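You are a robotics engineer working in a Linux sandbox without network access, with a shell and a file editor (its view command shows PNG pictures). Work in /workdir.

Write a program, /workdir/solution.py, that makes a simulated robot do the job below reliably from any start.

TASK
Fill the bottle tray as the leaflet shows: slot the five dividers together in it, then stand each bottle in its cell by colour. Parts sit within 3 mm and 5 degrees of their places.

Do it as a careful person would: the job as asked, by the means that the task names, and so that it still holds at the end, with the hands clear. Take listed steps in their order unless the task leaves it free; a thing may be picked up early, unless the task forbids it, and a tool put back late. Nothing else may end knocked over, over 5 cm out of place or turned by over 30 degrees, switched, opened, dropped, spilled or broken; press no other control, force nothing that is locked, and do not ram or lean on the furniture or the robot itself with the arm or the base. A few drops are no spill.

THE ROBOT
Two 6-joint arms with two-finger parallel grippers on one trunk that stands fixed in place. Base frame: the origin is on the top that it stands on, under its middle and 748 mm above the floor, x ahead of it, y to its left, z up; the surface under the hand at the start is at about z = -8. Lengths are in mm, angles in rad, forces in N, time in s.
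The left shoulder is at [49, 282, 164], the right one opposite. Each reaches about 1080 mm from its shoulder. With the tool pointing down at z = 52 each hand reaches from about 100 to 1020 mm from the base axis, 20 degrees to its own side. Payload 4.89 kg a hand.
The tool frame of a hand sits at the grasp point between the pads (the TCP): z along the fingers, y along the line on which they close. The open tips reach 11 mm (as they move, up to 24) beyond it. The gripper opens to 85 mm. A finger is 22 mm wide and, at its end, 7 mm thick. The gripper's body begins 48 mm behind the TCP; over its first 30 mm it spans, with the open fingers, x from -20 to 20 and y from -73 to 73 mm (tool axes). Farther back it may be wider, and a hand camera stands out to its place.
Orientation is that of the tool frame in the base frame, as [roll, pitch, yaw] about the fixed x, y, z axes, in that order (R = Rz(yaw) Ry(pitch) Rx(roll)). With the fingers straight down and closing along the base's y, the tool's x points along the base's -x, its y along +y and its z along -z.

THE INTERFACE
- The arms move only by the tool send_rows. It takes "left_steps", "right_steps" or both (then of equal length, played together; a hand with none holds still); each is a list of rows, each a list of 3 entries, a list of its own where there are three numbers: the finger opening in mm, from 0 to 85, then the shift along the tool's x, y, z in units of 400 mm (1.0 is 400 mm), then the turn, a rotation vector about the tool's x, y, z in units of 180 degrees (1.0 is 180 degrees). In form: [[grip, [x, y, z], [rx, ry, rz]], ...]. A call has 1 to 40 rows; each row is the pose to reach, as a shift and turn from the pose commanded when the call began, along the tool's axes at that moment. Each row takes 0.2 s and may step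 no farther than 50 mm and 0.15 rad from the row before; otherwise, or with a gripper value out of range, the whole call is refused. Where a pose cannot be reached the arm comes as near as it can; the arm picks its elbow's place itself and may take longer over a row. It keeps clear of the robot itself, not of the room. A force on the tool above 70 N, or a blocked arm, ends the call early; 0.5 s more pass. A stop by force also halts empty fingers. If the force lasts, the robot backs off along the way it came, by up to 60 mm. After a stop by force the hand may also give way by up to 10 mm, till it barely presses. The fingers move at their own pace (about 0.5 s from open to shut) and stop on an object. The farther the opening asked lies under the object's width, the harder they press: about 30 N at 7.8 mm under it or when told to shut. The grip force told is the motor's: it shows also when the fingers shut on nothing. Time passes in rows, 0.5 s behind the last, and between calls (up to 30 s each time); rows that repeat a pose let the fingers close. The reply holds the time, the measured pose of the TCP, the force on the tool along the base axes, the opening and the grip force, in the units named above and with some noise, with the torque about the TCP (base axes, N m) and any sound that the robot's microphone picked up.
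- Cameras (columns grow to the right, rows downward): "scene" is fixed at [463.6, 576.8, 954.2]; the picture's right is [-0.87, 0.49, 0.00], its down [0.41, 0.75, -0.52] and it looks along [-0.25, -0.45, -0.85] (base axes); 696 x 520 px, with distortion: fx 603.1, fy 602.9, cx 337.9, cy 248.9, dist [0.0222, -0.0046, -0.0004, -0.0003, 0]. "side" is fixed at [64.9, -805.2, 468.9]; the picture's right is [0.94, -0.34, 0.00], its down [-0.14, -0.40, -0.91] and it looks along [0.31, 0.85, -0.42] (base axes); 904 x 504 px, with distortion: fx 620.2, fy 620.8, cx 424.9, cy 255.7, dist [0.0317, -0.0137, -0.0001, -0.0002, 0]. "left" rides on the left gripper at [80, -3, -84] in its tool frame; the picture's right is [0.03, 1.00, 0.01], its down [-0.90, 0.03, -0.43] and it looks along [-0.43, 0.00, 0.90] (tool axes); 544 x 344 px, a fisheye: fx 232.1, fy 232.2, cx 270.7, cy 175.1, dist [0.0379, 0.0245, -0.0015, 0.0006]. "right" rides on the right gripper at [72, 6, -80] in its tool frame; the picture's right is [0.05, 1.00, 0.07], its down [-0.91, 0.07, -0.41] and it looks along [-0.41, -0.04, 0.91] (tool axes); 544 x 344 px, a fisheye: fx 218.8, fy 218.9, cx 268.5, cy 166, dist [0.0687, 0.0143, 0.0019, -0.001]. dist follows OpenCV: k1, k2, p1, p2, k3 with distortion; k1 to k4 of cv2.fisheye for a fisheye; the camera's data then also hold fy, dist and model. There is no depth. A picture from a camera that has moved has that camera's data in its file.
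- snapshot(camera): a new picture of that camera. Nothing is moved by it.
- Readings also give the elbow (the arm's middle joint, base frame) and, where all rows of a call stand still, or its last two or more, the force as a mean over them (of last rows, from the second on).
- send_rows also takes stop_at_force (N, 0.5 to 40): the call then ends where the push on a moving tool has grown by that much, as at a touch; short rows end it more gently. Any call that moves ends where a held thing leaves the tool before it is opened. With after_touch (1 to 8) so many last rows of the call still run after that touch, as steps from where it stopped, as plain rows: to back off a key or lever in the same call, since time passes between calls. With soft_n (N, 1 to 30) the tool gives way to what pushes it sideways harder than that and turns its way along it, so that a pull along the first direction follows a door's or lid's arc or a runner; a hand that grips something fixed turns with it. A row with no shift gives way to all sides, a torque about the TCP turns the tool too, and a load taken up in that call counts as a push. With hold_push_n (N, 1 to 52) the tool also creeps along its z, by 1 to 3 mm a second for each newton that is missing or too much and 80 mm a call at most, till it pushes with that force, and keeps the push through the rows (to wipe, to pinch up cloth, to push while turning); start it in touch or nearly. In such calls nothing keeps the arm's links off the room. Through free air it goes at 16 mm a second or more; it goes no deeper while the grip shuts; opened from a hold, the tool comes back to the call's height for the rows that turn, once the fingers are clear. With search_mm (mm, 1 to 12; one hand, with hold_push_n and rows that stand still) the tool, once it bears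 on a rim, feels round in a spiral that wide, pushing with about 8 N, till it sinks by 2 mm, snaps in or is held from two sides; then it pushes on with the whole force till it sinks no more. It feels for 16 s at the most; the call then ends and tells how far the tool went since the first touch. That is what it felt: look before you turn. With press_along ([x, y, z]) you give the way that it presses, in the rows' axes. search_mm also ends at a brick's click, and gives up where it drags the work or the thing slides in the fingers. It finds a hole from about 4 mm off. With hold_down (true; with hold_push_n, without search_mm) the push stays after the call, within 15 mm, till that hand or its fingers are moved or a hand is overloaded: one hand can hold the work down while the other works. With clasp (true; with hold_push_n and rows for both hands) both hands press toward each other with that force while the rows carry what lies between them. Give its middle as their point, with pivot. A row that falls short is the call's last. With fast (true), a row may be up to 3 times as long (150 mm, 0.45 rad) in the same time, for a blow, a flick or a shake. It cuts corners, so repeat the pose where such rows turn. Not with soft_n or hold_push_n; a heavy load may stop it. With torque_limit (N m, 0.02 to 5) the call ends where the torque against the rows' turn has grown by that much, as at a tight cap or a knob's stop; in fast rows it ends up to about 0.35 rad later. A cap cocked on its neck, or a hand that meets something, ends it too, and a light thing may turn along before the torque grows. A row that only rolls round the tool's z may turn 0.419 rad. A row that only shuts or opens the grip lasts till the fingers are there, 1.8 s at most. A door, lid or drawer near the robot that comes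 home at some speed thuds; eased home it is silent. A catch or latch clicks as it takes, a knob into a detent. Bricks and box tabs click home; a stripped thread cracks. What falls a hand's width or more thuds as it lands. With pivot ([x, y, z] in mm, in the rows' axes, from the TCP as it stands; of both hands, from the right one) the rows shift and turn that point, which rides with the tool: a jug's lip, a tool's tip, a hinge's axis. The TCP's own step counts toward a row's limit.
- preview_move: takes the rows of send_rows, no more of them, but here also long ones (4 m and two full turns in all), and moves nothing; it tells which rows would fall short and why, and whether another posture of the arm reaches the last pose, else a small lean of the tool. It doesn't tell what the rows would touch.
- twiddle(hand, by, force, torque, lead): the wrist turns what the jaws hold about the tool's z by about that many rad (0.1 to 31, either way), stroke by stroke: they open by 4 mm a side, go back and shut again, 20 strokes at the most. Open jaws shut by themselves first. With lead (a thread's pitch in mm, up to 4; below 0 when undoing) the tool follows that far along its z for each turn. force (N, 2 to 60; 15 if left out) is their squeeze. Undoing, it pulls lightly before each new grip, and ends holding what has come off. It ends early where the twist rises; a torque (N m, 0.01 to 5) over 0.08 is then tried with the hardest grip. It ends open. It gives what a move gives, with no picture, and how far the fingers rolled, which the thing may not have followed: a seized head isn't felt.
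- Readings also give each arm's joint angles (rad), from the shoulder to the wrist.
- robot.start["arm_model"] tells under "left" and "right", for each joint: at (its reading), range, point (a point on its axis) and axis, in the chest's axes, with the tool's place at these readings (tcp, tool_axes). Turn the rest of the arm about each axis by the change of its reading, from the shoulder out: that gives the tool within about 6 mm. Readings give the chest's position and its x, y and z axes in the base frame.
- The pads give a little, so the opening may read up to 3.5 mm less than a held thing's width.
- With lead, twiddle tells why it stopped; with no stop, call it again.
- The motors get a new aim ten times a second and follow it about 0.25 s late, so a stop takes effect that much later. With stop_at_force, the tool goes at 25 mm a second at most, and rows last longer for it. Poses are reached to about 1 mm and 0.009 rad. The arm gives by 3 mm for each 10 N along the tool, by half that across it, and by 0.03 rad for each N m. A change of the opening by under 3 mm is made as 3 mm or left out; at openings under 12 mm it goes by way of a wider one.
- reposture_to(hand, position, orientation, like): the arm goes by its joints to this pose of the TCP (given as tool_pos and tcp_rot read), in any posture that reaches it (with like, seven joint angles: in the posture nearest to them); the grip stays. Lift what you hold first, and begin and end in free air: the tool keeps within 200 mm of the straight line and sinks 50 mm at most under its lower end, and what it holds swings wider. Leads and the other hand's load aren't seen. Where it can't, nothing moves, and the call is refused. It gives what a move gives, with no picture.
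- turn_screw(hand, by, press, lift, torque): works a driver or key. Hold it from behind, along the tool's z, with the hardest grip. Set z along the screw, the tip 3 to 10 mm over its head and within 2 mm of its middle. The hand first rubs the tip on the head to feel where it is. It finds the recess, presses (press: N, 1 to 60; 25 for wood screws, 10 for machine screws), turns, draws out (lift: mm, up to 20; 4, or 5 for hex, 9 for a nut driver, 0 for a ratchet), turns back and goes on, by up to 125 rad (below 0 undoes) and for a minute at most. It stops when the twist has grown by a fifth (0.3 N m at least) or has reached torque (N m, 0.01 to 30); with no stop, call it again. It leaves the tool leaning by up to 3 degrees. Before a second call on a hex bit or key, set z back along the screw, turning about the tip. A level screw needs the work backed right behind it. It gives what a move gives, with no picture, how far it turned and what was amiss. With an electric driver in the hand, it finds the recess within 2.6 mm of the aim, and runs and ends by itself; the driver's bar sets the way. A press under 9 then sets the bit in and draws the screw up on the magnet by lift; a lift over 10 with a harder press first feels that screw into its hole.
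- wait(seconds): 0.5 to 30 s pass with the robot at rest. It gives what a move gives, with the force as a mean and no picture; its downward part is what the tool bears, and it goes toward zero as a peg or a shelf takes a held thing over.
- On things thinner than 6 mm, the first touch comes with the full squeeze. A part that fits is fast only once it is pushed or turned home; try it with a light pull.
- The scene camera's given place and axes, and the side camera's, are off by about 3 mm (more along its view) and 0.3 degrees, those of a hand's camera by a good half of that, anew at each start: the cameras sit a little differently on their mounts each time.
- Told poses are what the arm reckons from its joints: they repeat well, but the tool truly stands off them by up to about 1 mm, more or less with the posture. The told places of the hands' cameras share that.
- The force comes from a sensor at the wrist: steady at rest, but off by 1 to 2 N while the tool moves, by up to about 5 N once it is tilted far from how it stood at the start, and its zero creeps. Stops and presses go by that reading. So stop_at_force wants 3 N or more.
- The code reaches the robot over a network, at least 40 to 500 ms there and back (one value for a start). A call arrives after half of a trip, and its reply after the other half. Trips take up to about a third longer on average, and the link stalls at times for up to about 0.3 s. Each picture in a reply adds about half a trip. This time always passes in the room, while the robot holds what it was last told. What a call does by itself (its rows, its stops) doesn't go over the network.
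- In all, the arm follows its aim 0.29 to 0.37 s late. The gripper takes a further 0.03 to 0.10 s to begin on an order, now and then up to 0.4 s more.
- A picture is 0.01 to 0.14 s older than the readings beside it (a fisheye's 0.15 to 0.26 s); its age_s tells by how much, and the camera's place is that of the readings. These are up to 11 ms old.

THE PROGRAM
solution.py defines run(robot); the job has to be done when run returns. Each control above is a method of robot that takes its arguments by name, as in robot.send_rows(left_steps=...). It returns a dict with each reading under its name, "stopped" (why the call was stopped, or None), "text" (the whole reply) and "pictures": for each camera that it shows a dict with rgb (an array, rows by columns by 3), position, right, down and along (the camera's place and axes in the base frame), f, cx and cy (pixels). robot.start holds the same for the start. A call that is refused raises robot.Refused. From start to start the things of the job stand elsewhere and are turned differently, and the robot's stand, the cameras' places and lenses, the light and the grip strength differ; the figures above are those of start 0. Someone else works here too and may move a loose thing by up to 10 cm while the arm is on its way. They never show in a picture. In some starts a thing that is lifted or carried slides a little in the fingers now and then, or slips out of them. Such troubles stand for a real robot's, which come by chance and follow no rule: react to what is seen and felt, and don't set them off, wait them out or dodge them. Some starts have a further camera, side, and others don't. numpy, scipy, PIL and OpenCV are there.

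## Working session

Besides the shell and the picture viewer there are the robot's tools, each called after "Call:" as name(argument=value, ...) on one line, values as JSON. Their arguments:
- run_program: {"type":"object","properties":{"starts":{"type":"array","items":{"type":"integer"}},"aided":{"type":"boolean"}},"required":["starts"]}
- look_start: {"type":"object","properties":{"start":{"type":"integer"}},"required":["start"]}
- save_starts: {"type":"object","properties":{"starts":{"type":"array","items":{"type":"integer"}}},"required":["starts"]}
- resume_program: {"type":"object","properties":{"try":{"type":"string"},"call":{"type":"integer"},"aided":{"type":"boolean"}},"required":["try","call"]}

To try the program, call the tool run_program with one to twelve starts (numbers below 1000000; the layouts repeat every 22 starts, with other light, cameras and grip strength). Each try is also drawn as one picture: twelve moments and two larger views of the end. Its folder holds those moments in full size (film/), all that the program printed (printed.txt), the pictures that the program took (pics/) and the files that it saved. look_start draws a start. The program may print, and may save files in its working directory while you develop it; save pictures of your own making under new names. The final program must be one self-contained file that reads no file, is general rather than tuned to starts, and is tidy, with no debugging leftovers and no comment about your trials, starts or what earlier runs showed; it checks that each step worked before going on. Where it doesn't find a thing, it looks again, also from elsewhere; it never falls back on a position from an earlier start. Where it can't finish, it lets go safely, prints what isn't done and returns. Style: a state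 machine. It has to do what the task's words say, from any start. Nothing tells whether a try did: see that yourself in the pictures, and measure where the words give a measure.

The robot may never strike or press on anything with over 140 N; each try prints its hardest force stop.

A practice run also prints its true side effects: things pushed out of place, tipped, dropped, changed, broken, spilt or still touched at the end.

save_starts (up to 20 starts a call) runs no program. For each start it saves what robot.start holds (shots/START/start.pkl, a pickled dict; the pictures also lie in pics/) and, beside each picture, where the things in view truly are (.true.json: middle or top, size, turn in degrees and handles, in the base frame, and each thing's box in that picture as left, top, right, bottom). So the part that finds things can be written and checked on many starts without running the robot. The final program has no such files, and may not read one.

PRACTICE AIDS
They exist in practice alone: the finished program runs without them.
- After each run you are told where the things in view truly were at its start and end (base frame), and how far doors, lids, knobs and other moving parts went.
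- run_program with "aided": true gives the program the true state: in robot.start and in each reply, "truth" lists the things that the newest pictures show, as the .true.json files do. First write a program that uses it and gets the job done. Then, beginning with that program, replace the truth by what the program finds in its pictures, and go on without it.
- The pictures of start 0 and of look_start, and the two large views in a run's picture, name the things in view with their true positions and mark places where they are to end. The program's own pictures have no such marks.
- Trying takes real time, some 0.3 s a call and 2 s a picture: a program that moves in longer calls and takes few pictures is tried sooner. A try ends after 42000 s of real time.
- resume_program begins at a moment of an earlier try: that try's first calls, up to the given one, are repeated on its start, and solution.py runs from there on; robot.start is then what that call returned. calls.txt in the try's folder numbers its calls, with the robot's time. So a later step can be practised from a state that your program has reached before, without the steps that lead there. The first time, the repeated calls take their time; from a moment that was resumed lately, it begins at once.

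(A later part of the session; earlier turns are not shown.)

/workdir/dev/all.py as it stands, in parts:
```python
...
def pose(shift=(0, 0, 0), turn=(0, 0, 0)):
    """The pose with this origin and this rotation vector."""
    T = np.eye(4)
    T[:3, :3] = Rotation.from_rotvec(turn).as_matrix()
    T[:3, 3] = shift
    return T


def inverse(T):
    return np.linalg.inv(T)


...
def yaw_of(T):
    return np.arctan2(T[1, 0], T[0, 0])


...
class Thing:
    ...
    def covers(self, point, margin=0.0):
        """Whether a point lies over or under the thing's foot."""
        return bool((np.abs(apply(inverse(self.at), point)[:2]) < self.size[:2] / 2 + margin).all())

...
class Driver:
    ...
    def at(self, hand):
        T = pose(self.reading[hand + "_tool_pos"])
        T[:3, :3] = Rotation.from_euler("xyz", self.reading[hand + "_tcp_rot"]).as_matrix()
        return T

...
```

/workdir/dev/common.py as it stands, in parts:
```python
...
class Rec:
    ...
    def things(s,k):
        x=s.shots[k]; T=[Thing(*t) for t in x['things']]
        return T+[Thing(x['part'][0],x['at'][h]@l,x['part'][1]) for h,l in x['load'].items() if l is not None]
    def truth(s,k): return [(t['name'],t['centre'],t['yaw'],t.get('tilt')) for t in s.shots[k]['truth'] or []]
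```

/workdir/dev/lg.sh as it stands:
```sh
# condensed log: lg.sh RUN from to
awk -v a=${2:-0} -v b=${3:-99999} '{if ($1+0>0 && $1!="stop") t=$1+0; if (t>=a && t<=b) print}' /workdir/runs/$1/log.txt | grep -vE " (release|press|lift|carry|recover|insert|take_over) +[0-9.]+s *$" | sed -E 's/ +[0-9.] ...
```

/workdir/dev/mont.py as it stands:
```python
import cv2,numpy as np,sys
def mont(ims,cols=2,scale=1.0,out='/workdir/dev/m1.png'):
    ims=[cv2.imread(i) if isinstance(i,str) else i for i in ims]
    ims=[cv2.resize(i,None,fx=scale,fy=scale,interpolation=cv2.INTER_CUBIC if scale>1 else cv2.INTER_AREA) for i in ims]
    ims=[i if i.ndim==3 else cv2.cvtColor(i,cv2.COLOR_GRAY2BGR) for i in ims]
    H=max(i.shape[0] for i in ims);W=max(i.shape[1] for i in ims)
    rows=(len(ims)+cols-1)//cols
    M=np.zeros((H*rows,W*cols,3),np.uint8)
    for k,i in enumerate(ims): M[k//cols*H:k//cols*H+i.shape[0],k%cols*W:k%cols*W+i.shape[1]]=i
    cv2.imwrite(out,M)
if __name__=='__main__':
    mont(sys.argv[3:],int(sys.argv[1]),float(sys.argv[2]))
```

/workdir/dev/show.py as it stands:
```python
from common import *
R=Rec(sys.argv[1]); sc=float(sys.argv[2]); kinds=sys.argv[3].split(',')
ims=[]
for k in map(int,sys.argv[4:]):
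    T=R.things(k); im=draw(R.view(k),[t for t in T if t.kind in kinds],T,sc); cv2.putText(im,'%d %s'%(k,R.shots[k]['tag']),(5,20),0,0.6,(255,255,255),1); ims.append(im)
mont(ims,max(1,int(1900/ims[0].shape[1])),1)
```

```bash
cd /workdir/dev; python - <<'E'
from common import *
R=Rec('018_start31')
for k in range(22,40):
    x=R.shots[k]; print(k,x['cam'],x['tag'],x['at']['left'][:3,3], np.degrees(Rotation.from_matrix(x['at']['left'][:3,:3]).as_euler('xyz')))
    T=R.things(k)
    print('    est',[(t.kind,t.middle,round(np.degrees(yaw_of(t.at)))) for t in T if t.kind=='tray' or t is T[-1] and x['load']['left'] is not None])
    print('    true',[t for t in R.truth(k) if t[0] in('bottle tray',) or t[0]=='short divider' and t[1][2]>45])
E
python show.py 018_start31 1.2 short,tray 24 25 26 27 28 29 30 31
```

```text
22 scene search [ 393.8 1241.9  194.5] [-179.62   22.8   -32.6 ]
    est [('tray', array([ 298.54, 1069.92,   18.53]), -135)]
    true [('bottle tray', [298.0, 1070.0, 20.0], 45.0, 0)]
23 left approach [ 297.2 1281.2  129.4] [ 179.51   17.3  -178.82]
    est [('tray', array([ 299.02, 1070.55,   18.53]), -135)]
    true [('bottle tray', [298.0, 1070.0, 20.0], 45.0, 0)]
24 left show [ 327.2 1114.9  184.8] [ 179.91   17.02 -164.1 ]
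    est [('tray', array([ 299.02, 1070.55,   18.53]), -135), ('short', array([ 350.  , 1121.46,  149.36]), -164)]
    true [('bottle tray', [298.0, 1070.0, 20.0], 45.0, 0), ('short divider', [346.0, 1120.0, 151.0], -164.0, 0)]
25 scene show [ 327.2 1114.9  184.8] [ 179.91   17.02 -164.1 ]
    est [('tray', array([ 299.02, 1070.55,   18.53]), -135), ('short', array([ 350.  , 1121.46,  149.36]), -164)]
    true [('bottle tray', [298.0, 1070.0, 20.0], 45.0, 0), ('short divider', [346.0, 1120.0, 151.0], -164.0, 0)]
26 left align [ 335.9 1135.5  158.4] [-179.97   15.99  134.99]
    est [('tray', array([ 299.13, 1071.05,   18.53]), -135), ('short', array([ 349.81, 1121.39,  123.88]), 135)]
    true [('bottle tray', [298.0, 1070.0, 20.0], 45.0, 0), ('short divider', [349.0, 1122.0, 125.0], 135.0, 1)]
27 scene align [ 335.9 1135.5  158.4] [-179.97   15.99  134.99]
    est [('tray', array([ 299.13, 1071.05,   18.53]), -135), ('short', array([ 349.81, 1121.39,  123.88]), 135)]
    true [('bottle tray', [298.0, 1070.0, 20.0], 45.0, 0), ('short divider', [349.0, 1122.0, 125.0], 135.0, 1)]
28 left align [ 336.1 1135.4  134.6] [179.91  15.99 134.53]
    est [('tray', array([ 299.52, 1070.84,   18.53]), -135), ('short', array([ 350.25, 1121.53,  100.07]), 135)]
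    true [('bottle tray', [298.0, 1070.0, 20.0], 45.0, 0), ('short divider', [349.0, 1121.0, 101.0], 135.0, 1)]
29 scene align [ 336.1 1135.4  134.6] [179.91  15.99 134.53]
    est [('tray', array([ 299.52, 1070.84,   18.53]), -135), ('short', array([ 350.25, 1121.53,  100.07]), 135)]
    true [('bottle tray', [298.0, 1070.0, 20.0], 45.0, 0), ('short divider', [349.0, 1121.0, 101.0], 135.0, 1)]
30 left align [ 327.8 1142.4  140.4] [-179.91   21.72  134.59]
    est [('tray', array([ 299.42, 1070.64,   18.53]), -135), ('short', array([ 349.95, 1121.3 ,   99.82]), 135)]
    true [('bottle tray', [298.0, 1070.0, 20.0], 45.0, 0), ('short divider', [343.0, 1126.0, 109.0], 135.0, 5)]
31 scene align [ 327.8 1142.4  140.4] [-179.91   21.72  134.59]
    est [('tray', array([ 299.42, 1070.64,   18.53]), -135), ('short', array([ 349.95, 1121.3 ,   99.82]), 135)]
    true [('bottle tray', [298.0, 1070.0, 20.0], 45.0, 0), ('short divider', [344.0, 1126.0, 109.0], 134.0, 5)]
32 left align [ 328.7 1142.4  114.1] [179.74  22.29 134.87]
    est [('tray', array([ 299.92, 1070.33,   18.53]), -135), ('short', array([ 351.4 , 1121.33,   73.81]), 135)]
    true [('bottle tray', [298.0, 1070.0, 20.0], 45.0, 0), ('short divider', [344.0, 1126.0, 83.0], 135.0, 5)]
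33 scene align [ 328.7 1142.4  114.1] [179.74  22.29 134.87]
    est [('tray', array([ 299.92, 1070.33,   18.53]), -135), ('short', array([ 351.4 , 1121.33,   73.81]), 135)]
    true [('bottle tray', [298.0, 1070.0, 20.0], 45.0, 0), ('short divider', [344.0, 1126.0, 83.0], 135.0, 5)]
34 left align [ 328.2 1142.6  113.5] [179.39  21.89 134.3 ]
    est [('tray', array([ 299.62, 1070.36,   18.53]), -135), ('short', array([ 350.51, 1121.54,   73.  ]), 135)]
    true [('bottle tray', [298.0, 1071.0, 20.0], 45.0, 0), ('short divider', [344.0, 1127.0, 82.0], 134.0, 4)]
35 scene align [ 328.2 1142.6  113.5] [179.39  21.89 134.3 ]
    est [('tray', array([ 299.62, 1070.36,   18.53]), -135), ('short', array([ 350.51, 1121.54,   73.  ]), 135)]
    true [('bottle tray', [298.0, 1071.0, 20.0], 45.0, 0), ('short divider', [344.0, 1127.0, 82.0], 134.0, 4)]
36 left align [ 325.9 1144.2  113.3] [179.51  21.94 134.47]
    est [('tray', array([ 299.29, 1070.91,   18.53]), -135), ('short', array([ 348.43, 1123.31,   72.82]), 135)]
    true [('bottle tray', [297.0, 1072.0, 20.0], 46.0, 0), ('short divider', [341.0, 1128.0, 82.0], 135.0, 4)]
37 scene align [ 325.9 1144.2  113.3] [179.51  21.94 134.47]
    est [('tray', array([ 299.29, 1070.91,   18.53]), -135), ('short', array([ 348.43, 1123.31,   72.82]), 135)]
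    true [('bottle tray', [297.0, 1072.0, 20.0], 46.0, 0), ('short divider', [341.0, 1128.0, 82.0], 135.0, 4)]
38 left align [ 324.  1144.8  119.8] [179.62  27.73 135.1 ]
    est [('tray', array([ 298.06, 1072.3 ,   18.53]), -134), ('short', array([ 348.63, 1122.54,   73.56]), 136)]
    true [('bottle tray', [299.0, 1071.0, 20.0], 45.0, 0), ('short divider', [342.0, 1127.0, 91.0], 135.0, 10)]
39 scene align [ 324.  1144.8  119.8] [179.62  27.73 135.1 ]
    est [('tray', array([ 298.06, 1072.3 ,   18.53]), -134), ('short', array([ 348.63, 1122.54,   73.56]), 136)]
    true [('bottle tray', [299.0, 1071.0, 20.0], 45.0, 0), ('short divider', [342.0, 1127.0, 91.0], 135.0, 10)]
```

```bash
cd /workdir/dev; sh lg.sh 018_start31 320 420 | head -30; echo ------; sh lg.sh 018_start75 0 2000; python show.py 018_start31 1.1 short,tray,long 100 101 102 103 104 105
```

```text
 323 100 show err[ 0.8 0.5 -1.3] tilt 4.7/5 0.96/0.99/132 d[-1.7 0.2 7.5 0.5 0.7 -0.3]
 323 102 align n7 - 
 331 104 show err[ 0.8 0.1 -1.3] tilt 0.4/0 0.87/0.42/132 d[-0. -0.3 0.3 0.2 -0.1 -0.2]
 331 106 align n7 - 
 340 108 show err[ 0.8 0.5 -0.8] tilt 0.5/0 0.87/0.42/132 d[ 0. 0.2 0.3 0. -0.1 0. ]
 340 110 align n7 - 
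 348 112 show err[ 1.3 0. -0.5] tilt 0.4/0 0.88/0.41/132 d[ 0.4 0.1 -0.2 0. -0. -0. ]
 348 114 align n7 - 
 356 116 show err[ 0.8 -0.3 -1.4] tilt 0.2/0 0.87/0.42/132 d[-0.3 -0.1 -0.3 -0. 0.1 -0. ]
 356 118 align n7 - 
 365 120 show err[ 0.9 0.5 -0.8] tilt 0.3/0 0.89/0.41/132 d[ 0. -0.3 0.2 -0.1 -0.1 -0. ]
 365 122 align n7 - 
 373 124 show err[ 1.3 0.5 -0.9] tilt 0.5/1 0.89/0.41/132 d[ 0. 0. 0.3 -0. 0.2 0. ]
 373 126 align n7 - 
 382 128 show err[ 1.4 -0.4 -1.1] tilt 0.5/0 0.87/0.41/132 d[ 0.1 0.2 -0.1 0. -0.3 0. ]
 382 130 align n7 - 
 390 132 show err[ 0.8 0. -0.9] tilt 0.5/1 0.88/0.42/132 d[-0.1 0. -0.2 -0. 0.1 -0. ]
 390 134 align n7 - 
 398 136 show err[ 0.4 -0.3 -1.5] tilt 0.3/0 0.88/0.42/132 d[-0.5 0. -0.2 0. 0.1 -0. ]
 398 138 align n7 - 
 407 140 show err[ 0.9 -0.1 -0.8] tilt 0.4/0 0.88/0.42/133 d[ 0.3 -0.1 0.6 -0. -0.3 -0. ]
 407 142 align n7 - 
 415 144 show err[ 1.4 0.6 -0.5] tilt 0.4/1 0.87/0.42/132 d[ 0.1 0.1 -0.3 0. 0.2 0. ]
 415 146 align n7 - 
------
no side camera
inject {'until': 5}
 23 0 survey miss [] []
 48 6 calibrate miss [] []
 48 9 choose long at [ 318.5 1359.4 35.3] by left w4 p[48. 46.] dir[-0.5 -0. -0.9] cost 23.7 skew0.13 
 58 9 approach err[-1.2 0.2 2.3] tilt 0.0/0 0.84/0.78/156 d[ 0.3 -0.1 0. -0. -0. 0. ]
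 stop left [ 264.4 1356.1 64.8] F [ 0.2 -0.5 -0.9] w 4.0 [] short -0.5
 68 10 grasp 
 stop left [ 264.6 1340. 149.4] F [ 1. -0.5 -1.8] w 4.0 [] short 0.2
 80 10 show err[-1.2 -1.6 2.3] tilt 0.9/0 0.80/0.50/288 d[ 2.8 -0.4 8.4 0.1 4.9 -0.4]
 84 12 align err[-1. -2. 2.2] tilt 0.4/1 0.75/0.48/284 d[-0.1 -0.4 0.1 -0. 0. 0.2] n64 - 
 stop left [ 260.1 1031.7 60.8] F [ 0.4 -0.9 -0.4] w 4.0 the force [] short 6.4
 101 16 check off [-0.3 0.2] 0.95/1.00/166 true err[-1.7 -1.5 3. ] tilt 0.0/0
 101 17 choose short at [ 321.3 1286.6 43.3] by left w4 p[20. 58.] dir[-0.3 -0. -1. ] cost 9.7 
 105 17 approach err[0.3 1.8 2.3] tilt 0.0/0 0.73/0.99/85 d[ 2. -0.8 0. -0. -0. 0.5]
 115 18 grasp 
 132 18 show err[-0.8 -0.2 3.4] tilt 1.4/0 0.94/0.70/141 d[ 0.4 0.1 2. 0. -1.5 -0.1]
 135 20 align err[-0.4 -0.1 3.6] tilt 0.1/1 0.95/0.99/60 d[-0. 0.2 0. 0.1 0. -0. ] n35 - 
 stop left [ 332. 1140.4 75.4] F [0.2 0.6 0.1] w 4.0 the force [] short 8.3
 stop left [ 348.6 1117.4 98.6] F [ 0.5 -0.5 3. ] w 0.0 the force [] short 7.7
 159 24 check off [-0.6 -0.1] 1.00/0.99/54 true err[-0.2 -0.2 3. ] tilt 0.0/0
 159 25 choose short at [ 320.1 1319.8 43.3] by left w4 p[20. 58.] dir[-0.7 -0. -0.7] cost 19.6 
 163 25 approach err[-0.9 -3.2 2.3] tilt 0.0/0 0.45/0.57/56 d[ 1.6 3.5 0. 0. -0. 1.9]
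 181 26 search miss [] []
 181 31 examine miss [] []
 181 31 choose short at [ 320.8 1322.5 44. ] by left w4 p[20. 58.] dir[ 0.5 -0. -0.9] cost 20.2 skew0.07 
 189 31 approach err[-1.9 -0.2 3. ] tilt 0.0/0 0.97/0.99/69 d[-1.8 0.4 -0. 0. 0. 0.1]
 stop left [ 332.4 1322.6 78.9] F [-0.3 -0.4 -0.6] w 4.0 [] short 0.8
 199 32 grasp 
 stop left [ 333.2 1312.7 162.8] F [ 0.3 -0.2 -2.1] w 4.0 [] short 0.1
 215 32 show err[0.6 1.9 2.5] tilt 3.0/3 0.89/0.98/119 d[-0.2 -0.1 -3.2 0.3 -3. 0. ]
 218 34 align err[-1. 0.7 2.9] tilt 0.5/0 0.94/0.99/70 d[-0.1 -0.2 -0. 0.2 -0. 0.1] n6 - 
 stop left [ 325. 1081.2 77.1] F [ 0.2 0.4 -0.7] w 4.0 the force [] short 5.7
 stop left [ 314.6 1094.6 98.7] F [ 0.2 -0.6 0.9] w 0.0 the force [] short 7.8
 241 38 check off [-0.4 0.6] 1.00/0.99/54 true err[-1.3 0.4 3. ] tilt 0.0/1
 241 39 choose short at [ 319.3 1394.7 43.3] by left w4 p[32. 58.] dir[-0.5 -0. -0.9] cost 27.5 skew0.29 
 249 39 approach err[-0.4 -0.7 2.3] tilt 0.0/0 0.99/0.98/84 d[ 1.3 0.6 0. -0. -0. -0.4]
 stop left [ 281.5 1389. 82. ] F [0.7 2.8 6.4] w 7.2 [] short 5.1
 260 40 grasp 
 stop left [ 282.4 1350.9 156.3] F [ 0.2 -0.5 -2.1] w 4.0 [] short 0.4
 277 40 show err[-0.3 0.2 3.7] tilt 2.4/0 0.92/0.96/139 d[-1.4 -0.3 2.5 -0.1 -2.3 0. ]
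 280 42 align err[-0.1 0.6 4. ] tilt 0.4/3 1.00/0.98/37 d[-0. -0.1 0. 0. 0. 0. ] n6 - 
 stop left [ 251.9 1084.5 77.1] F [ 0.3 -0.2 -0.2] w 4.0 the force [] short 11.5
 stop left [ 275.8 1057.2 98.4] F [-0.4 0. 0.3] w 0.0 the force [] short 7.9
 303 46 check off [-0.2 0.4] 1.00/0.99/66 true err[-1.7 1.2 3. ] tilt 0.0/0
 303 47 choose short at [ 321.3 1431.5 43.3] by left w4 p[20. 58.] dir[-0.3 -0. -1. ] cost 9.8 skew0.52 
 309 47 approach err[-0.7 6.5 2.3] tilt 0.0/0 0.07/0.07/86 d[ 0.5 -0.8 0. -0. 0. -0.6]
 309 48 choose short at [ 321.1 1423.7 44. ] by left w4 p[20. 58.] dir[-0.3 -0. -1. ] cost 9.8 skew0.52 
 312 48 approach err[-0.9 -1.4 3. ] tilt 0.0/0 0.96/0.95/92 d[-0. -0.1 -0. 0. -0. -0. ]
 stop left [ 297.4 1417. 80.7] F [-0.2 3.8 4.3] w 11.9 [] short 2.9
 322 49 grasp 
 stop left [ 299. 1355.2 128.1] F [ 0.5 -0.5 -0.3] w 0.0 the held t [] short -15.8
 342 49 search miss [] []
 342 54 examine miss [] []
 342 54 choose short at [ 319.8 1387.3 44. ] by left w4 p[20. 58.] dir[-0.5 -0. -0.9] cost 14.8 skew0.29 
 351 54 approach err[-2.5 -4. 3. ] tilt 0.0/5 0.71/0.91/93 d[-1.4 -0.2 -0. -0. -0. 0.2]
 stop left [ 291.4 1381.8 80.4] F [0.6 3. 4.9] w 7.6 [] short 2.8
 361 55 grasp 
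 stop left [ 292.3 1342.4 156.8] F [ 0.1 0. -0.9] w 4.0 [] short 0.2
 378 55 show err[-2.4 -1.1 0.6] tilt 1.5/0 0.88/0.75/143 d[ 0.6 -0.2 -2.5 -0.1 1.5 -0.1]
 382 57 align err[ 2.9 -3.3 -1. ] tilt 0.1/4 0.86/0.83/43 d[ 0. -0. -0. -0. -0. 0.1] n35 - 
 stop left [ 220.7 1049.2 115.2] F [-0.7 0.3 -1.5] w 4.0 the force [] short 46.0
 391 61 show 
 394 61 align err[ 7.5 -8.9 -8.2] tilt 0.4/10 0.97/0.97/35 d[-0. -0.3 0. -0.2 0. -0. ] n35 - 
 stop left [ 209.6 1057.5 114.8] F [-0.2 0.6 -1.4] w 4.0 the force [] short 41.1
 400 65 show 
 410 65 align err[ 7.6 -10.2 -8. ] tilt 0.4/11 0.97/0.70/38 d[-0. -0.4 0. -0.1 0. 0.1] n12 - 
 stop left [ 194. 1082.5 114.3] F [-0.5 -0.4 -1.3] w 4.0 the force [] short 41.1
 417 73 show 
 427 73 align err[ 5.9 -10.1 -8.4] tilt 0.3/10 0.91/0.73/47 d[-0. 0.3 0. 0.1 0. 0. ] n12 - 
 stop left [ 185.8 1100.7 114.6] F [-0.9 0.1 -1.9] w 4.0 the force [] short 41.0
 434 81 show 
 445 81 align err[ 4.5 -9.8 -10. ] tilt 5.8/4 0.86/0.93/77 d[-0. -0.3 0. -0.1 0. -0.1] n70 - 
 stop left [ 171.4 1125.7 114.5] F [-0.9 0.6 -1.6] w 4.0 the force [] short 40.9
 452 89 show 
 stop left [ 170.9 1145.7 115.5] F [-1.2 1. -1.9] w 4.0 out of reach ['rm can: row 1 (row 1: joint 3 at its end (1 is at the shoulder); short by 15.0 mm and 0.052 rad)'] 
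 464 89 align err[ 7.7 -26.6 -17. ] tilt 5.8/10 0.79/0.91/69 d[ 0. 0.7 -0. -0.2 -0. 0.4] n128 - 
 stop left [ 171.2 1144.6 125.3] F [-1.1 0.8 -1.5] w 14.0 out of reach ['rm can: row 1 (row 1: joint 3 at its end (1 is at the shoulder); short by 10.0 mm and 0.0 rad)'] 
 stop left [ 171.3 1143. 134. ] F [-1.5 1. -1.9] w 14.0 out of reach ['rm can: row 1 (row 1: joint 3 at its end (1 is at the shoulder); short by 10.0 mm and 0.0 rad)'] sh
 488 97 search miss [] []
 488 102 examine miss [] []
 488 102 choose blue bottle at [159.5 675.8 52.3] by left w24 p[ 0. 96.] dir[ 0. -0. -1.] cost 0.1 
 494 102 approach err[-0.2 0.5 2.3] tilt 0.0/0 0.82/0.82/76 d[ 0.3 0.6 0. -0. 0. -0. ]
 505 103 grasp 
 511 103 show 
 515 103 align err[-0.3 0. 2.4] tilt 0.2/0 0.79/0.94/102 d[-0.1 0.1 0.1 0. 0.1 -0. ] n6 - 
 stop left [ 214.1 1090.7 113.8] F [-0.5 1.7 0.4] w 23.8 the force [] short 5.8
 532 107 check off [-2.1 1.1] 0.75/0.71/65 true err[-0.3 0.8 3. ] tilt 0.0/0
 535 108 finish 
```

View /workdir/dev/m1.png

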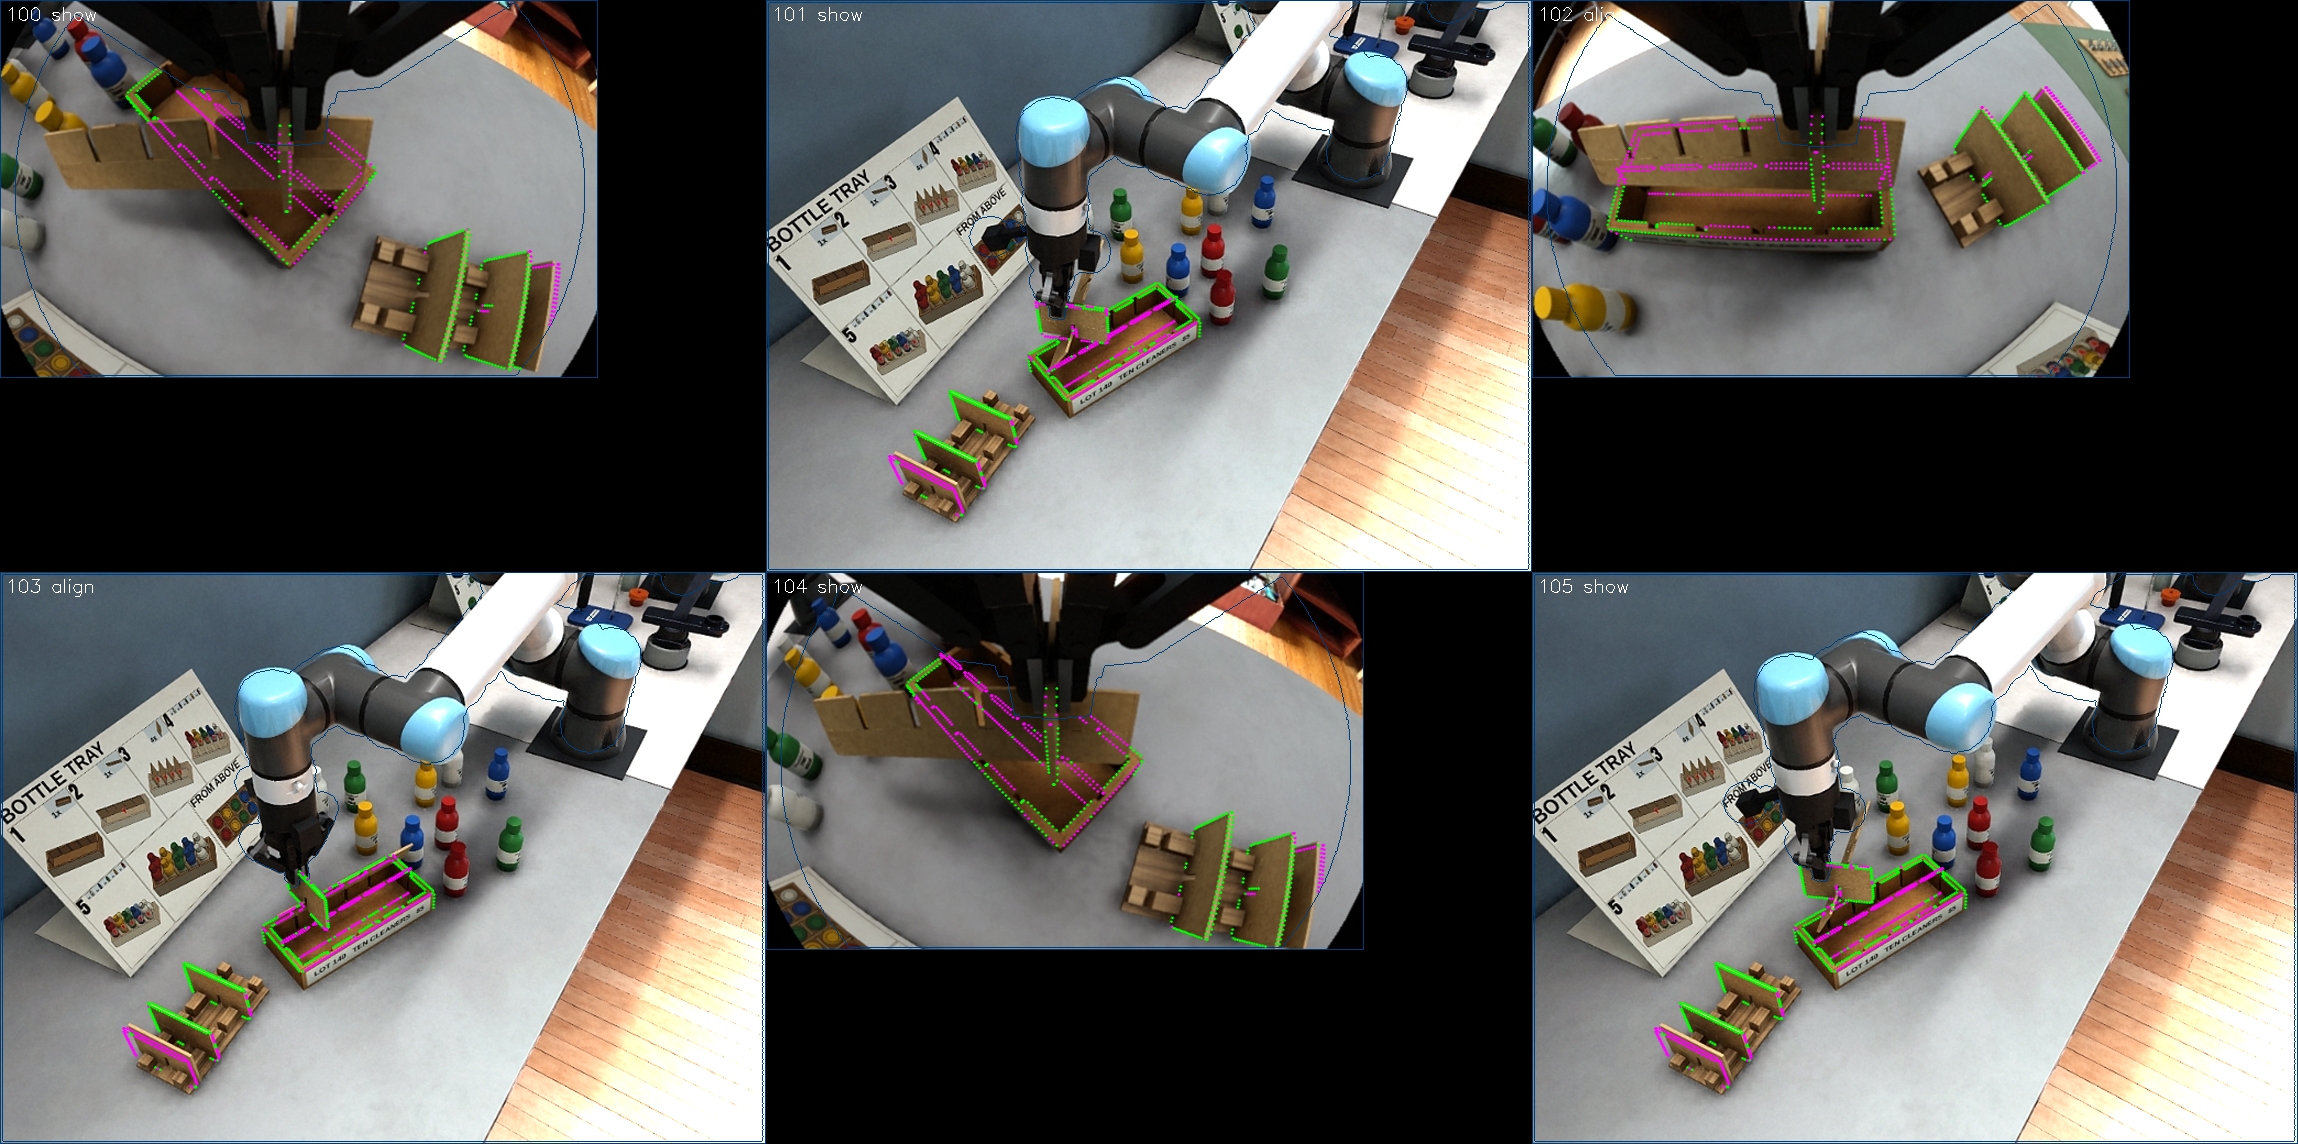

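```bash
cd /workdir/dev; cat parts/50_find.py parts/55_fallen.py
```

```text
# ---------------------------------------------------------------------------- finding things

class Level:
    """What the views agree on in a level plane: which way edges run, and the colours there."""

    STEP = 2.0

    def __init__(self, views, area, height):
        (x0, y0), (x1, y1) = area
        xs, ys = np.meshgrid(np.arange(x0, x1, self.STEP), np.arange(y0, y1, self.STEP))
        self.points = np.stack([xs, ys, np.full(xs.shape, height)], -1)
        edges, rgb, card, total = 0, 0, 0, 0.05
        for view in views:
            pixels = view.project(self.points)
            rays = self.points - view.frame[:3, 3]
            distance = np.linalg.norm(rays, axis=-1)
            shown = cv2.erode(view.shows(self.points, pixels).astype(np.uint8), np.ones((3, 3), np.uint8))
            detail = np.minimum(self.STEP * view.lens["f"] / distance, 1.5) * np.maximum(-rays[..., 2] / distance, 0)
            weight = (shown * detail).astype(np.float32)
            image = cv2.GaussianBlur(view.sample(view.rgb, pixels), (0, 0), 0.6)
            slope = (cv2.Scharr(image, -1, 1, 0) + 1j * cv2.Scharr(image, -1, 0, 1)) / 32
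            doubled = (slope ** 2).sum(-1) / (image.max(-1) + 0.3) ** 2
            edges = edges + weight * doubled / (np.abs(doubled) + 0.03 ** 2)
            rgb = rgb + weight[..., None] * image
            card = card + weight * likeness(image, "card")
            total = total + weight
        self.edges, self.rgb, self.card = edges / total, rgb / total[..., None], card / total

    def offsets(self, reach):
        """A template's offsets from its middle, as complex numbers."""
        steps = np.arange(-int(reach / self.STEP) - 1, int(reach / self.STEP) + 2) * self.STEP
        return steps + 1j * steps[:, None]

    @staticmethod
    def match(image, kernel):
        return cv2.filter2D(np.ascontiguousarray(image), -1, kernel, borderType=cv2.BORDER_CONSTANT)

    def edge_match(self, weights, normals):
        """How well edges with these normals show under the template, at every spot."""
        kernel = weights * normals ** 2 / np.maximum(weights, 0).sum()
        return self.match(self.edges.real, kernel.real) + self.match(self.edges.imag, kernel.imag)

    def caps(self):
        at = self.offsets(CAP_RADIUS + 4)
        return self.edge_match(np.exp(-0.5 * ((np.abs(at) - CAP_RADIUS) / 1.2) ** 2), at / (np.abs(at) + 1e-9))

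    def tray_rims(self, yaw):
        heading = np.exp(1j * yaw)
        at = self.offsets(np.hypot(*TRAY_HALF) + 4) / heading
        beyond = np.stack([np.abs(at.real), np.abs(at.imag)], -1) - (TRAY_HALF + TRAY_INNER) / 2
        off, ends = np.abs(beyond.max(-1)), beyond[..., 0] > beyond[..., 1]
        rim = self.edge_match(np.exp(-0.5 * ((off - 4.5) / 1.5) ** 2) * (1 + ends), heading * np.where(ends, 1, 1j))
        return rim * self.match(self.card, (off < 3) / (off < 3).sum())

    def lines(self, yaw, length, of_card=True):
        """Straight edges that are this long and no longer."""
        heading = np.exp(1j * yaw)
        at = self.offsets(length / 2 + 22) / heading
        strip = np.exp(-0.5 * (at.imag / 2.0) ** 2)
        within, past = strip * (np.abs(at.real) < length / 2), strip * (np.abs(np.abs(at.real) - length / 2 - 12) < 9)
        score = self.edge_match(within - past, heading * 1j)
        return score * self.match(self.card, within / within.sum()) if of_card else score

    def peaks(self, score_at, yaws, least, apart, most):
        """The best spots over all these yaws, best first: each one's pose and colour."""
        best, turns = np.zeros((2,) + self.card.shape, np.float32)
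        for yaw in yaws:
            score = score_at(yaw)
            turns[score > best] = yaw
            best = np.maximum(best, score)
        spots = np.argwhere((best == ndimage.maximum_filter(best, int(apart / self.STEP) | 1)) & (best > least))
        spots = sorted(map(tuple, spots), key=lambda spot: -best[spot])[:most]
        rgb = cv2.blur(self.rgb, (5, 5))
        return [(pose(self.points[spot], Z * turns[spot]), colour_of(rgb[spot])) for spot in spots]


HALF_TURN = np.radians(np.arange(0, 180, 3))


def find_tray(views, area, table, contents):
    """The tray's pose, or None; contents(pose) gives the things that may then hide its edges."""
    level = Level(views, area, table + TRAY_HEIGHT)
    for at, _ in level.peaks(level.tray_rims, HALF_TURN, 0.05, 30, 6):
        tray = Thing("tray", raised(at, -TRAY_HEIGHT))
        if Fit(tray, views, contents(tray.at), (2, 2, 3, 0, 0, 0.02), reach=6).holds(0.6, 60):
            return tray.at
    return None


def find_standing(kind, views, area, table):
    """Likely upright bottles on the table or dividers in their rack, the likeliest first."""
    size = SIZES[kind]
    level = Level(views, area, table + size[2] + (0 if kind == "bottle" else RACK_FLOOR))
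    if kind == "bottle":
        spots = level.peaks(lambda _: level.caps(), [0], 0.3, 40, 18)
    else:
        spots = level.peaks(lambda yaw: level.lines(yaw, size[0]), HALF_TURN, 0.2, 30, 14)
    return [Thing(kind, raised(at, -size[2]), colour if kind == "bottle" else None) for at, colour in spots]


def find_leaflet(views, area, table, others):
    level = Level(views, area, table + LEAFLET_FOOT)
    yaws = np.radians(np.arange(-120, -59, 2))
    for at, _ in level.peaks(lambda yaw: level.lines(yaw, SIZES["leaflet"][0], False), yaws, 0.1, 40, 14):
        leaflet = Thing("leaflet", at @ pose(turn=-X * LEAFLET_LEAN))
        if Fit(leaflet, views, others, (12, 2, 2, 0.01, 0, 0.015), reach=14).holds(0.7, 60):
            return leaflet
    return None


def read_leaflet(leaflet, views, others):
    """The cells' colours in the leaflet's view from above, back row first; None unless all are clear."""
    dots = apply(leaflet.at, LEAFLET_DOTS)
    votes = np.zeros((len(dots), len(COLOURS)))
    for view in views:
        rays = view.frame[:3, 3] - dots
        clearness = view.sees(dots, *screens(leaflet, others)) * np.maximum(-rays @ leaflet.at[:3, 1], 0) / dot(rays, rays)
        for k, rgb in enumerate(view.sample(cv2.blur(view.rgb, (3, 3)), view.project(dots)[None])[0]):
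            votes[k, COLOURS.index(colour_of(rgb))] += clearness[k] ** 2
    colours = [COLOURS[k] for k in votes.argmax(1)]
    return colours if votes.max(1).all() and sorted(colours) == sorted(2 * COLOURS) else None


# ---------------------------------------------------------------------------- finding what has fallen

FALLEN_DOUBT = {"bottle": (2, 2, 3, 0.04, 0.04, 0), "short": (2.5, 2, 2.5, 0.05, 0.03, 0.03), "long": (3, 2, 2, 0.06, 0.015, 0.015)}
BOTTLE_PROFILE = [(19, 0), (20, 32), (20, 65), (12, 81), (12, 104)]


class Sheet:
    """A view as it falls on the table's plane, a pixel to the mm: where edges run, and where a colour shows."""

    def __init__(self, view, area, table, colour):
        self.eye, self.table, self.corner = view.frame[:3, 3], table, area[0] - 120
        xs, ys = np.meshgrid(*(np.arange(low, high + 120) for low, high in zip(self.corner, area[1])))
        points = np.stack([xs, ys, np.full(xs.shape, table)], -1)
        pixels = view.project(points)
        self.shown = cv2.erode(view.shows(points, pixels).astype(np.float32), np.ones((7, 7)), borderValue=0)
        self.image = cv2.GaussianBlur(view.sample(view.rgb, pixels), (0, 0), 0.8)
        slope = (cv2.Scharr(self.image, -1, 1, 0) + 1j * cv2.Scharr(self.image, -1, 0, 1)) / 32
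        doubled = ndimage.gaussian_filter((slope ** 2).sum(-1) / (self.image.max(-1) + 0.3) ** 2, 1.0)
        self.edges = self.shown * doubled / (np.abs(doubled) + 1e-9) * np.tanh(np.sqrt(np.abs(doubled)) / 0.04)
        self.unlike = self.shown * (1 - cv2.blur(likeness(self.image, colour), (5, 5)))

    def spots(self, points):
        """Where points fall on the sheet, as complex numbers."""
        rays = points - self.eye
        flat = self.eye[:2] - self.corner + rays[..., :2] * (self.table - self.eye[2]) / np.minimum(rays[..., 2:], -1)
        return flat[..., 0] + 1j * flat[..., 1]

    @staticmethod
    def read(image, spots):
        return image[tuple(np.clip(part + 0.5, 0, size - 1).astype(int) for part, size in zip((spots.imag, spots.real), image.shape))]

    def straight_edges(self):
        """The rays to both ends of the longest straight edges that have the colour beside them."""
        found = [cv2.createLineSegmentDetector().detect(np.clip(self.image @ mix, 0, 255).astype(np.uint8))[0]
                 for mix in (np.array([50, 50, 50]), np.array([300, 0, -250]))]
        ends = np.vstack([np.zeros((0, 2, 2))] + [lines.reshape(-1, 2, 2) for lines in found if lines is not None]) @ [1, 1j]
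        middles, spans = ends.mean(1), ends[:, 1] - ends[:, 0]
        beside = [self.read(self.shown - self.unlike, middles + side * 4j * spans / np.abs(spans)) for side in (-1, 1)]
        lengths = np.abs(spans) * (np.maximum(*beside) > 0.5)
        ends = ends[np.argsort(-lengths)[:min(90, (lengths > 28).sum())]]
        return unit(np.stack([ends.real + self.corner[0], ends.imag + self.corner[1], 0 * ends.real + self.table], -1) - self.eye)

    def edge_scores(self, starts, ends, count):
        """How well an edge shows between these points, on average over so many samples."""
        starts, ends = self.spots(starts), self.spots(ends)
        samples = starts[..., None] + (ends - starts)[..., None] * (np.arange(count) + 0.5) / count
        return -(self.read(self.edges, samples).mean(-1) * np.exp(-2j * np.angle(ends - starts))).real


def depth_in(things, points):
    """How deep points lie in any of the things; outside them, it is below 0."""
    balls = np.concatenate([points, 0 * points[..., :1]], -1)[..., None, :]
    gaps = [gap_to_box(balls, box) for thing in things if thing.kind != "bottle" for box in thing.boxes()]
    return -np.min(gaps + [gap_to_balls(balls, thing.balls()) for thing in things if thing.kind == "bottle"], axis=0)


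def edges_in_space(sheets, area, table, others):
    """Straight edges that two views agree on and that belong to no known thing: their two ends, the clearest first."""
    found = [np.zeros((0, 2, 3))]
    for (a, rays_a), (b, rays_b) in itertools.combinations([(sheet.eye, sheet.straight_edges()) for sheet in sheets], 2):
        normal_a, normal_b = (unit(np.cross(rays[:, 0], rays[:, 1])) for rays in (rays_a, rays_b))
        i, j = np.nonzero(np.abs(normal_a @ normal_b.T) < 0.985)
        from_a, from_b = (eye + rays * ((normals @ (other - eye))[:, None] / (dot(rays, normals[:, None]) + 1e-9))[..., None]
                          for eye, other, rays, normals in ((a, b, rays_a[i], normal_b[j]), (b, a, rays_b[j], normal_a[i])))
        apart = np.minimum(*(np.linalg.norm(from_a - ends, axis=-1).sum(1) for ends in (from_b, from_b[:, ::-1])))
        within = ((from_a > [*area[0], table - 4]) & (from_a < [*area[1], table + 135])).all(axis=(1, 2))
        found.append(from_a[within & (apart < 0.45 * np.linalg.norm(from_a[:, 0] - from_a[:, 1], axis=1))])
    ends = np.vstack(found)
    ends = ends[np.median(depth_in(others, chain(ends[:, 0], ends[:, 1], 0, 5)[..., :3]), axis=1) < -3]
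    scores = np.mean([sheet.edge_scores(ends[:, 0], ends[:, 1], 8) for sheet in sheets], axis=0)
    order = np.argsort(-scores * np.linalg.norm(ends[:, 0] - ends[:, 1], axis=1) ** 0.3)
    return ends[distinct(order, ends.mean(1), 6, 60)]


def distinct(order, features, apart, most):
    """The first so many indices in the order whose features lie that far apart."""
    kept = []
    for k in order:
        if len(kept) < most and (np.linalg.norm(features[kept] - features[k], axis=-1) > apart).all():
            kept.append(k)
    return kept


def stacked(middles, turns):
    poses = np.tile(np.eye(4), (len(middles), 1, 1))
    poses[:, :3, :3], poses[:, :3, 3] = turns, middles
    return poses


def divider_guesses(size, edges):
    """Poses of a divider's middle that have one of its sides along one of the edges."""
    guesses = [np.zeros((0, 4, 4))]
    for (a, b), (side, other) in itertools.product(edges, ((0, 2), (2, 0))):
        along, spare = unit(b - a), size[side] - np.linalg.norm(b - a)
        across = Rotation.from_rotvec(np.radians(np.arange(0, 360, 8))[:, None] * along).apply(unit(np.cross(along, Z)))
        x, z = np.broadcast_arrays(*((across, along) if side else (along, across)))
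        for shift in (-spare / 2, spare / 2) if spare > -8 else ():
            guesses.append(stacked((a + b) / 2 + shift * along + across * size[other] / 2, np.stack([x, np.cross(z, x), z], -1)))
    return np.vstack(guesses)


def bottle_guesses(sheets, area, table, chance):
    """Poses of a bottle's middle, lying on the table or anyhow above it, with its shoulder on its colour."""
    count = 400000
    lying = np.arange(count) % 3 > 0
    shoulders = np.column_stack([chance.uniform(*area, (count, 2)), table + BOTTLE_RADIUS + ~lying * chance.uniform(0, 100, count)])
    kept = np.flatnonzero(np.mean([sheet.read(sheet.unlike + 0.4 * (1 - sheet.shown), sheet.spots(shoulders)) for sheet in sheets], 0) < 0.3)
    kept = np.resize(kept, 60000 * bool(len(kept)))
    angles = np.column_stack([chance.uniform(0, 2 * np.pi, len(kept)), np.arccos(~lying[kept] * chance.uniform(-1, 1, len(kept)))])
    turns = Rotation.from_euler("ZY", angles).as_matrix() if len(kept) else np.zeros((0, 3, 3))
    return stacked(shoulders[kept] - 14 * turns[..., 2], turns)


def rough_scores(part, poses, sheets):
    """How well the part's outline and colour show, for each of these poses of its middle."""
    half = part.size[::2] / 2
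    if part.kind == "bottle":
        outline = np.array(BOTTLE_PROFILE + [(-x, z) for x, z in BOTTLE_PROFILE[::-1]]) - [0, half[1]]
        inside = np.array([(0, 8), (-11, 60), (11, 60), (0, 76), (0, 95)]) - [0, half[1]]
    else:
        outline = half * [(-1, -1), (1, -1), (1, 1), (-1, 1)]
        inside = np.sign(outline) * (half - 9)
    weights = np.linalg.norm(outline - np.roll(outline, -1, 0), axis=1) ** 0.5
    middles, ups = poses[:, None, :3, 3], poses[:, None, :3, 2]
    total = 0
    for sheet in sheets:
        sides = unit(np.cross(ups, middles - sheet.eye)) if part.kind == "bottle" else poses[:, None, :3, 0]
        corners, inner = (middles + flat[:, :1] * sides + flat[:, 1:] * ups for flat in (outline, inside))
        total = total + sheet.edge_scores(corners, np.roll(corners, -1, 1), 24 // len(outline)) @ weights / weights.sum()
        total = total - 0.6 * sheet.read(sheet.unlike, sheet.spots(inner)).mean(1)
    return total / len(sheets)


def clearest(views, area, table):
    """The five views that show the area in most detail."""
    points = np.array([(x, y, table) for x, y in itertools.product(*np.linspace(*area, 6).T)])
    detail = lambda view: np.mean(view.shows(points) * view.lens["f"] / np.linalg.norm(points - view.frame[:3, 3], axis=1))
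    return sorted(views, key=lambda view: -detail(view) * (1 if view.hand else 0.7))[:5]


def find_fallen(part, views, area, table, others):
    """Fits of the part in whatever way it may lie in the area, the best first."""
    chance = np.random.default_rng(0)
    views = clearest(views, area, table)
    sheets = [Sheet(view, area, table, part.colour or "card") for view in views]
    centre = Z * part.size[2] / 2
    if part.kind == "bottle":
        poses, core = bottle_guesses(sheets, area, table, chance), np.outer([-34, -12, 12, 40], Z)
    else:
        poses = divider_guesses(part.size, edges_in_space(sheets, area, table, others))
        core = part.size * list(itertools.product((-0.45, -0.15, 0.15, 0.45), [0], (-0.42, 0, 0.42)))

    def ranked(poses, most):
        """The best of the poses that are clear of the table and of the known things."""
        points = carried(poses, np.pad(core, ((0, 0), (0, 1))))[..., :3]
        sunk = np.maximum(depth_in(others, points), table - points[..., 2] - 4) + 12 * (part.kind == "bottle")
        clear = ((sunk > -1.5).mean(1) < 0.4) & (sunk.max(1) < 5)
        poses, points = poses[clear], points[clear]
        order = np.argsort(-rough_scores(part, poses, sheets))[:600]
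        marks = points[:, [0, -1]] if part.kind == "bottle" else np.stack([points.min(1), points.max(1)], 1)
        return poses[distinct(order, marks.reshape(-1, 6), 10, most)]

    poses = ranked(poses, 40)
    for scale in np.geomspace(5, 0.8, 9) if len(poses) else ():
        steps = scale * chance.normal(size=(40, 6)) * (np.arange(40) > 0)[:, None]
        turns = steps[:, 3:] * 1.5 / [part.size[2], part.size.max(), part.size.max()]
        trials = poses[:, None] @ stacked(0.7 * steps[:, :3], Rotation.from_rotvec(turns).as_matrix())
        scores = rough_scores(part, trials.reshape(-1, 4, 4), sheets).reshape(len(poses), -1)
        poses = trials[np.arange(len(poses)), scores.argmax(1)]
    pivots = [centre] + [Z * 36] * (part.kind == "bottle")
    turns = [np.eye(4)] + [pose(pivot, X * np.pi) @ pose(-pivot) for pivot in pivots]
    guesses = [Thing(part.kind, at @ pose(-centre) @ turn, part.colour) for at in ranked(poses, 6) for turn in turns]
    guesses += [guess for guess in find_standing(part.kind, views, area, table)
                if guess.colour == part.colour and len(ranked(guess.at[None] @ pose(centre), 1))][:3]
    fits = [Fit(guess, views, others, FALLEN_DOUBT[part.kind], centre, reach=7) for guess in guesses]
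    return sorted((fit for fit in fits if len(ranked(fit.thing.at[None] @ pose(centre), 1))), key=lambda fit: -fit.merit)
```

```bash
cd /workdir/dev; python - <<'E'
from common import *
for run,k in (('018_start31',87),):
    R=Rec(run); T=R.things(k); tray=T[0]
    for t in T:
        if t.kind=='short' and tray.covers(t.middle,10):
            off=inverse(tray.at@pose((-72,0,4),Z*np.pi/2))@t.at; print(off, t.tilt)
E
grep -c PREVIEW /workdir/runs/018_*/log.txt; sh lg.sh 018_start33 | grep -vE "align|approach|check|grasp *$|show *$" | head -70
```

```text
[[  0.95   0.04   0.3  -10.1 ]
 [ -0.04   1.    -0.02   0.66]
 [ -0.3    0.01   0.95  29.71]
 [  0.     0.     0.     1.  ]] 0.3082716697779204
/workdir/runs/018_start31/log.txt:0
/workdir/runs/018_start33/log.txt:0
/workdir/runs/018_start47/log.txt:0
/workdir/runs/018_start53/log.txt:0
/workdir/runs/018_start75/log.txt:0
inject {'short': 0.7, 'bottle': 0.35, 'most': 6, 'until': 5}
 29 0 survey miss [] []
 74 10 calibrate miss [] []
 74 16 choose long at [225.1 244.7 29.8] by left w4 p[ 0. 46.] dir[ 0. -0. -1.] cost 1.9 
 stop left [255.6 17.9 57.1] F [0.7 0.9 1.5] w 4.0 the force [] short 5.6
 111 22 choose short at [176.8 297.8 37.8] by left w4 p[20. 58.] dir[-0.5 -0. -0.9] cost 17.1 
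 stop left [158.4 279.4 81.1] F [ 0.7 0.8 -0.2] w 16.0 out of reach ["rm can: row 7 (row 7: the arm would meet the robot's body; short by 5.0 mm and 0.0 rad)"] short 9.3
 stop left [325.1 52.3 77.3] F [0.6 0. 0.1] w 4.0 the force [] short 5.7
 stop left [324.6 29.7 97.1] F [-0.5 0.7 1.6] w 0.0 the force [] short 13.2
 161 28 choose short at [202. 271.5 37.8] by left w4 p[20. 58.] dir[ 0. -0. -1.] cost 8.1 
 stop left [215.5 285. 158.7] F [ 0.7 0.4 -0.2] w 0.0 INJECTED: the held thing left the tool [] short -0.0
 212 29 search miss [] []
 212 35 examine miss [] []
 212 35 choose short at [200.7 271.1 37.2] by left w4 p[20. 58.] dir[ 0. -0. -1.] cost 9.0 
 stop left [245.5 163.2 189.8] F [ 0.2 1. -0.2] w 0.0 INJECTED: the held thing left the tool [] short 30.6
 254 36 search miss [('short', None)] [] leads [([233. , 226.5, 44.5])]
 281 42 examine miss [] [('short', ([232.8, 226.8, 43.8]), 'err[-0.2 -0.2 -3.2] tilt 33.6/34')]
 281 47 examine miss [] [('short', ([232.8, 226.8, 43.8]), '')]
 281 47 choose 
 stop left [225.9 232.9 72.8] F [-0.5 1.3 -0.3] w 0.0 the force [] short 32.1
 stop left [205.7 253.5 54.4] F [0.4 0.2 0. ] w 0.0 out of reach ["rm can: row 8 (row 8: the arm would meet the robot's body; short by 3.0 mm and 0.0 rad)"] short -18.4
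 307 47 drag 
 330 47 search miss [('short', None)] [] leads [([233.8, 225.1, 45.9])]
 357 53 examine miss [] [('short', ([233.3, 225.9, 43.6]), 'err[-0.7 -0.1 -3.4] tilt 33.7/34')]
 357 58 examine miss [] [('short', ([233.3, 225.9, 43.6]), '')]
 357 58 choose 
 stop left [216.6 221. 74.1] F [0.4 1. 0.7] w 0.0 the force [] short 31.4
 stop left [181.5 229.6 52.4] F [ 1. 0. -0.3] w 0.0 out of reach ["rm can: row 9 (row 9: the arm would meet the robot's body; short by 1.0 mm and 0.0 rad)"] short -21.7
 383 58 drag 
 405 58 search miss [('short', None)] [] leads [([234.4, 223.9, 46.1])]
 432 64 examine miss [] [('short', ([233.9, 225. , 43.9]), 'err[-0.1 0. -3.1] tilt 33.6/34')]
 432 69 examine miss [] [('short', ([233.9, 225. , 43.9]), '')]
 432 69 choose 
 stop left [215. 210. 79.6] F [0. 1.2 0.6] w 0.0 the force [] short 27.9
 stop left [145.3 169.3 40.2] F [1. 0. 0.] w 0.0 [] short -39.4
 468 69 drag 
 483 69 search miss [('short', None)] [] leads [([229. , 217.5, 45.9])]
 510 75 examine miss [] [('short', ([228.6, 218.1, 43.7]), 'err[-0.4 0.1 -3.3] tilt 33.5/34')]
 510 80 examine miss [] [('short', ([228.6, 218.1, 43.7]), '')]
 510 80 choose short at [228.6 218.1 43.7] by left w4 p[36. 12.] dir[-0.7 -0. -0.7] cost 50.1 RELAY 
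 551 81 hand_over short at [339.7 2.2 249. ] by right w4 p[20. 58.] dir[-0.3 -0. -1. ] cost 8.7 err[-0.3 0.2 -2. ] tilt 7.7/8 1.00/0.99/94 d[ 0.2 0.2 0.5 0.1 0.3 -0.2]
 stop right [182.6 30.3 70. ] F [0.6 0. 1.6] w 4.0 the forc [] short 7.2
 stop right [183. 4.2 96.8] F [0.5 0.1 2.9] w 0.0 the force [] short 12.7
 604 88 choose short at [251.5 210.8 37.8] by left w4 p[20. 58.] dir[ 0. -0. -1.] cost 7.2 
 stop left [277.7 40.9 69.2] F [0.8 0.5 1.2] w 4.0 the force [] short 6.2
 stop left [278.1 20.6 95. ] F [1. 0.2 0.8] w 0.0 the force [] short 12.8
 657 94 choose short at [275.8 188.7 37.8] by left w4 p[20. 58.] dir[ 0. -0. -1.] cost 3.5 
 686 95 search miss [] []
 686 101 examine miss [] []
 686 101 choose short at [280.3 184.9 37.2] by left w4 p[20. 58.] dir[ 0. -0. -1.] cost 9.5 
 stop left [229.1 34.3 69.5] F [ 1.2 -0.6 1.7] w 4.0 the force [] short 6.3
 stop left [229.8 12.8 95.1] F [0.1 0.1 0.9] w 0.0 the force [] short 12.9
 735 107 finish 
```

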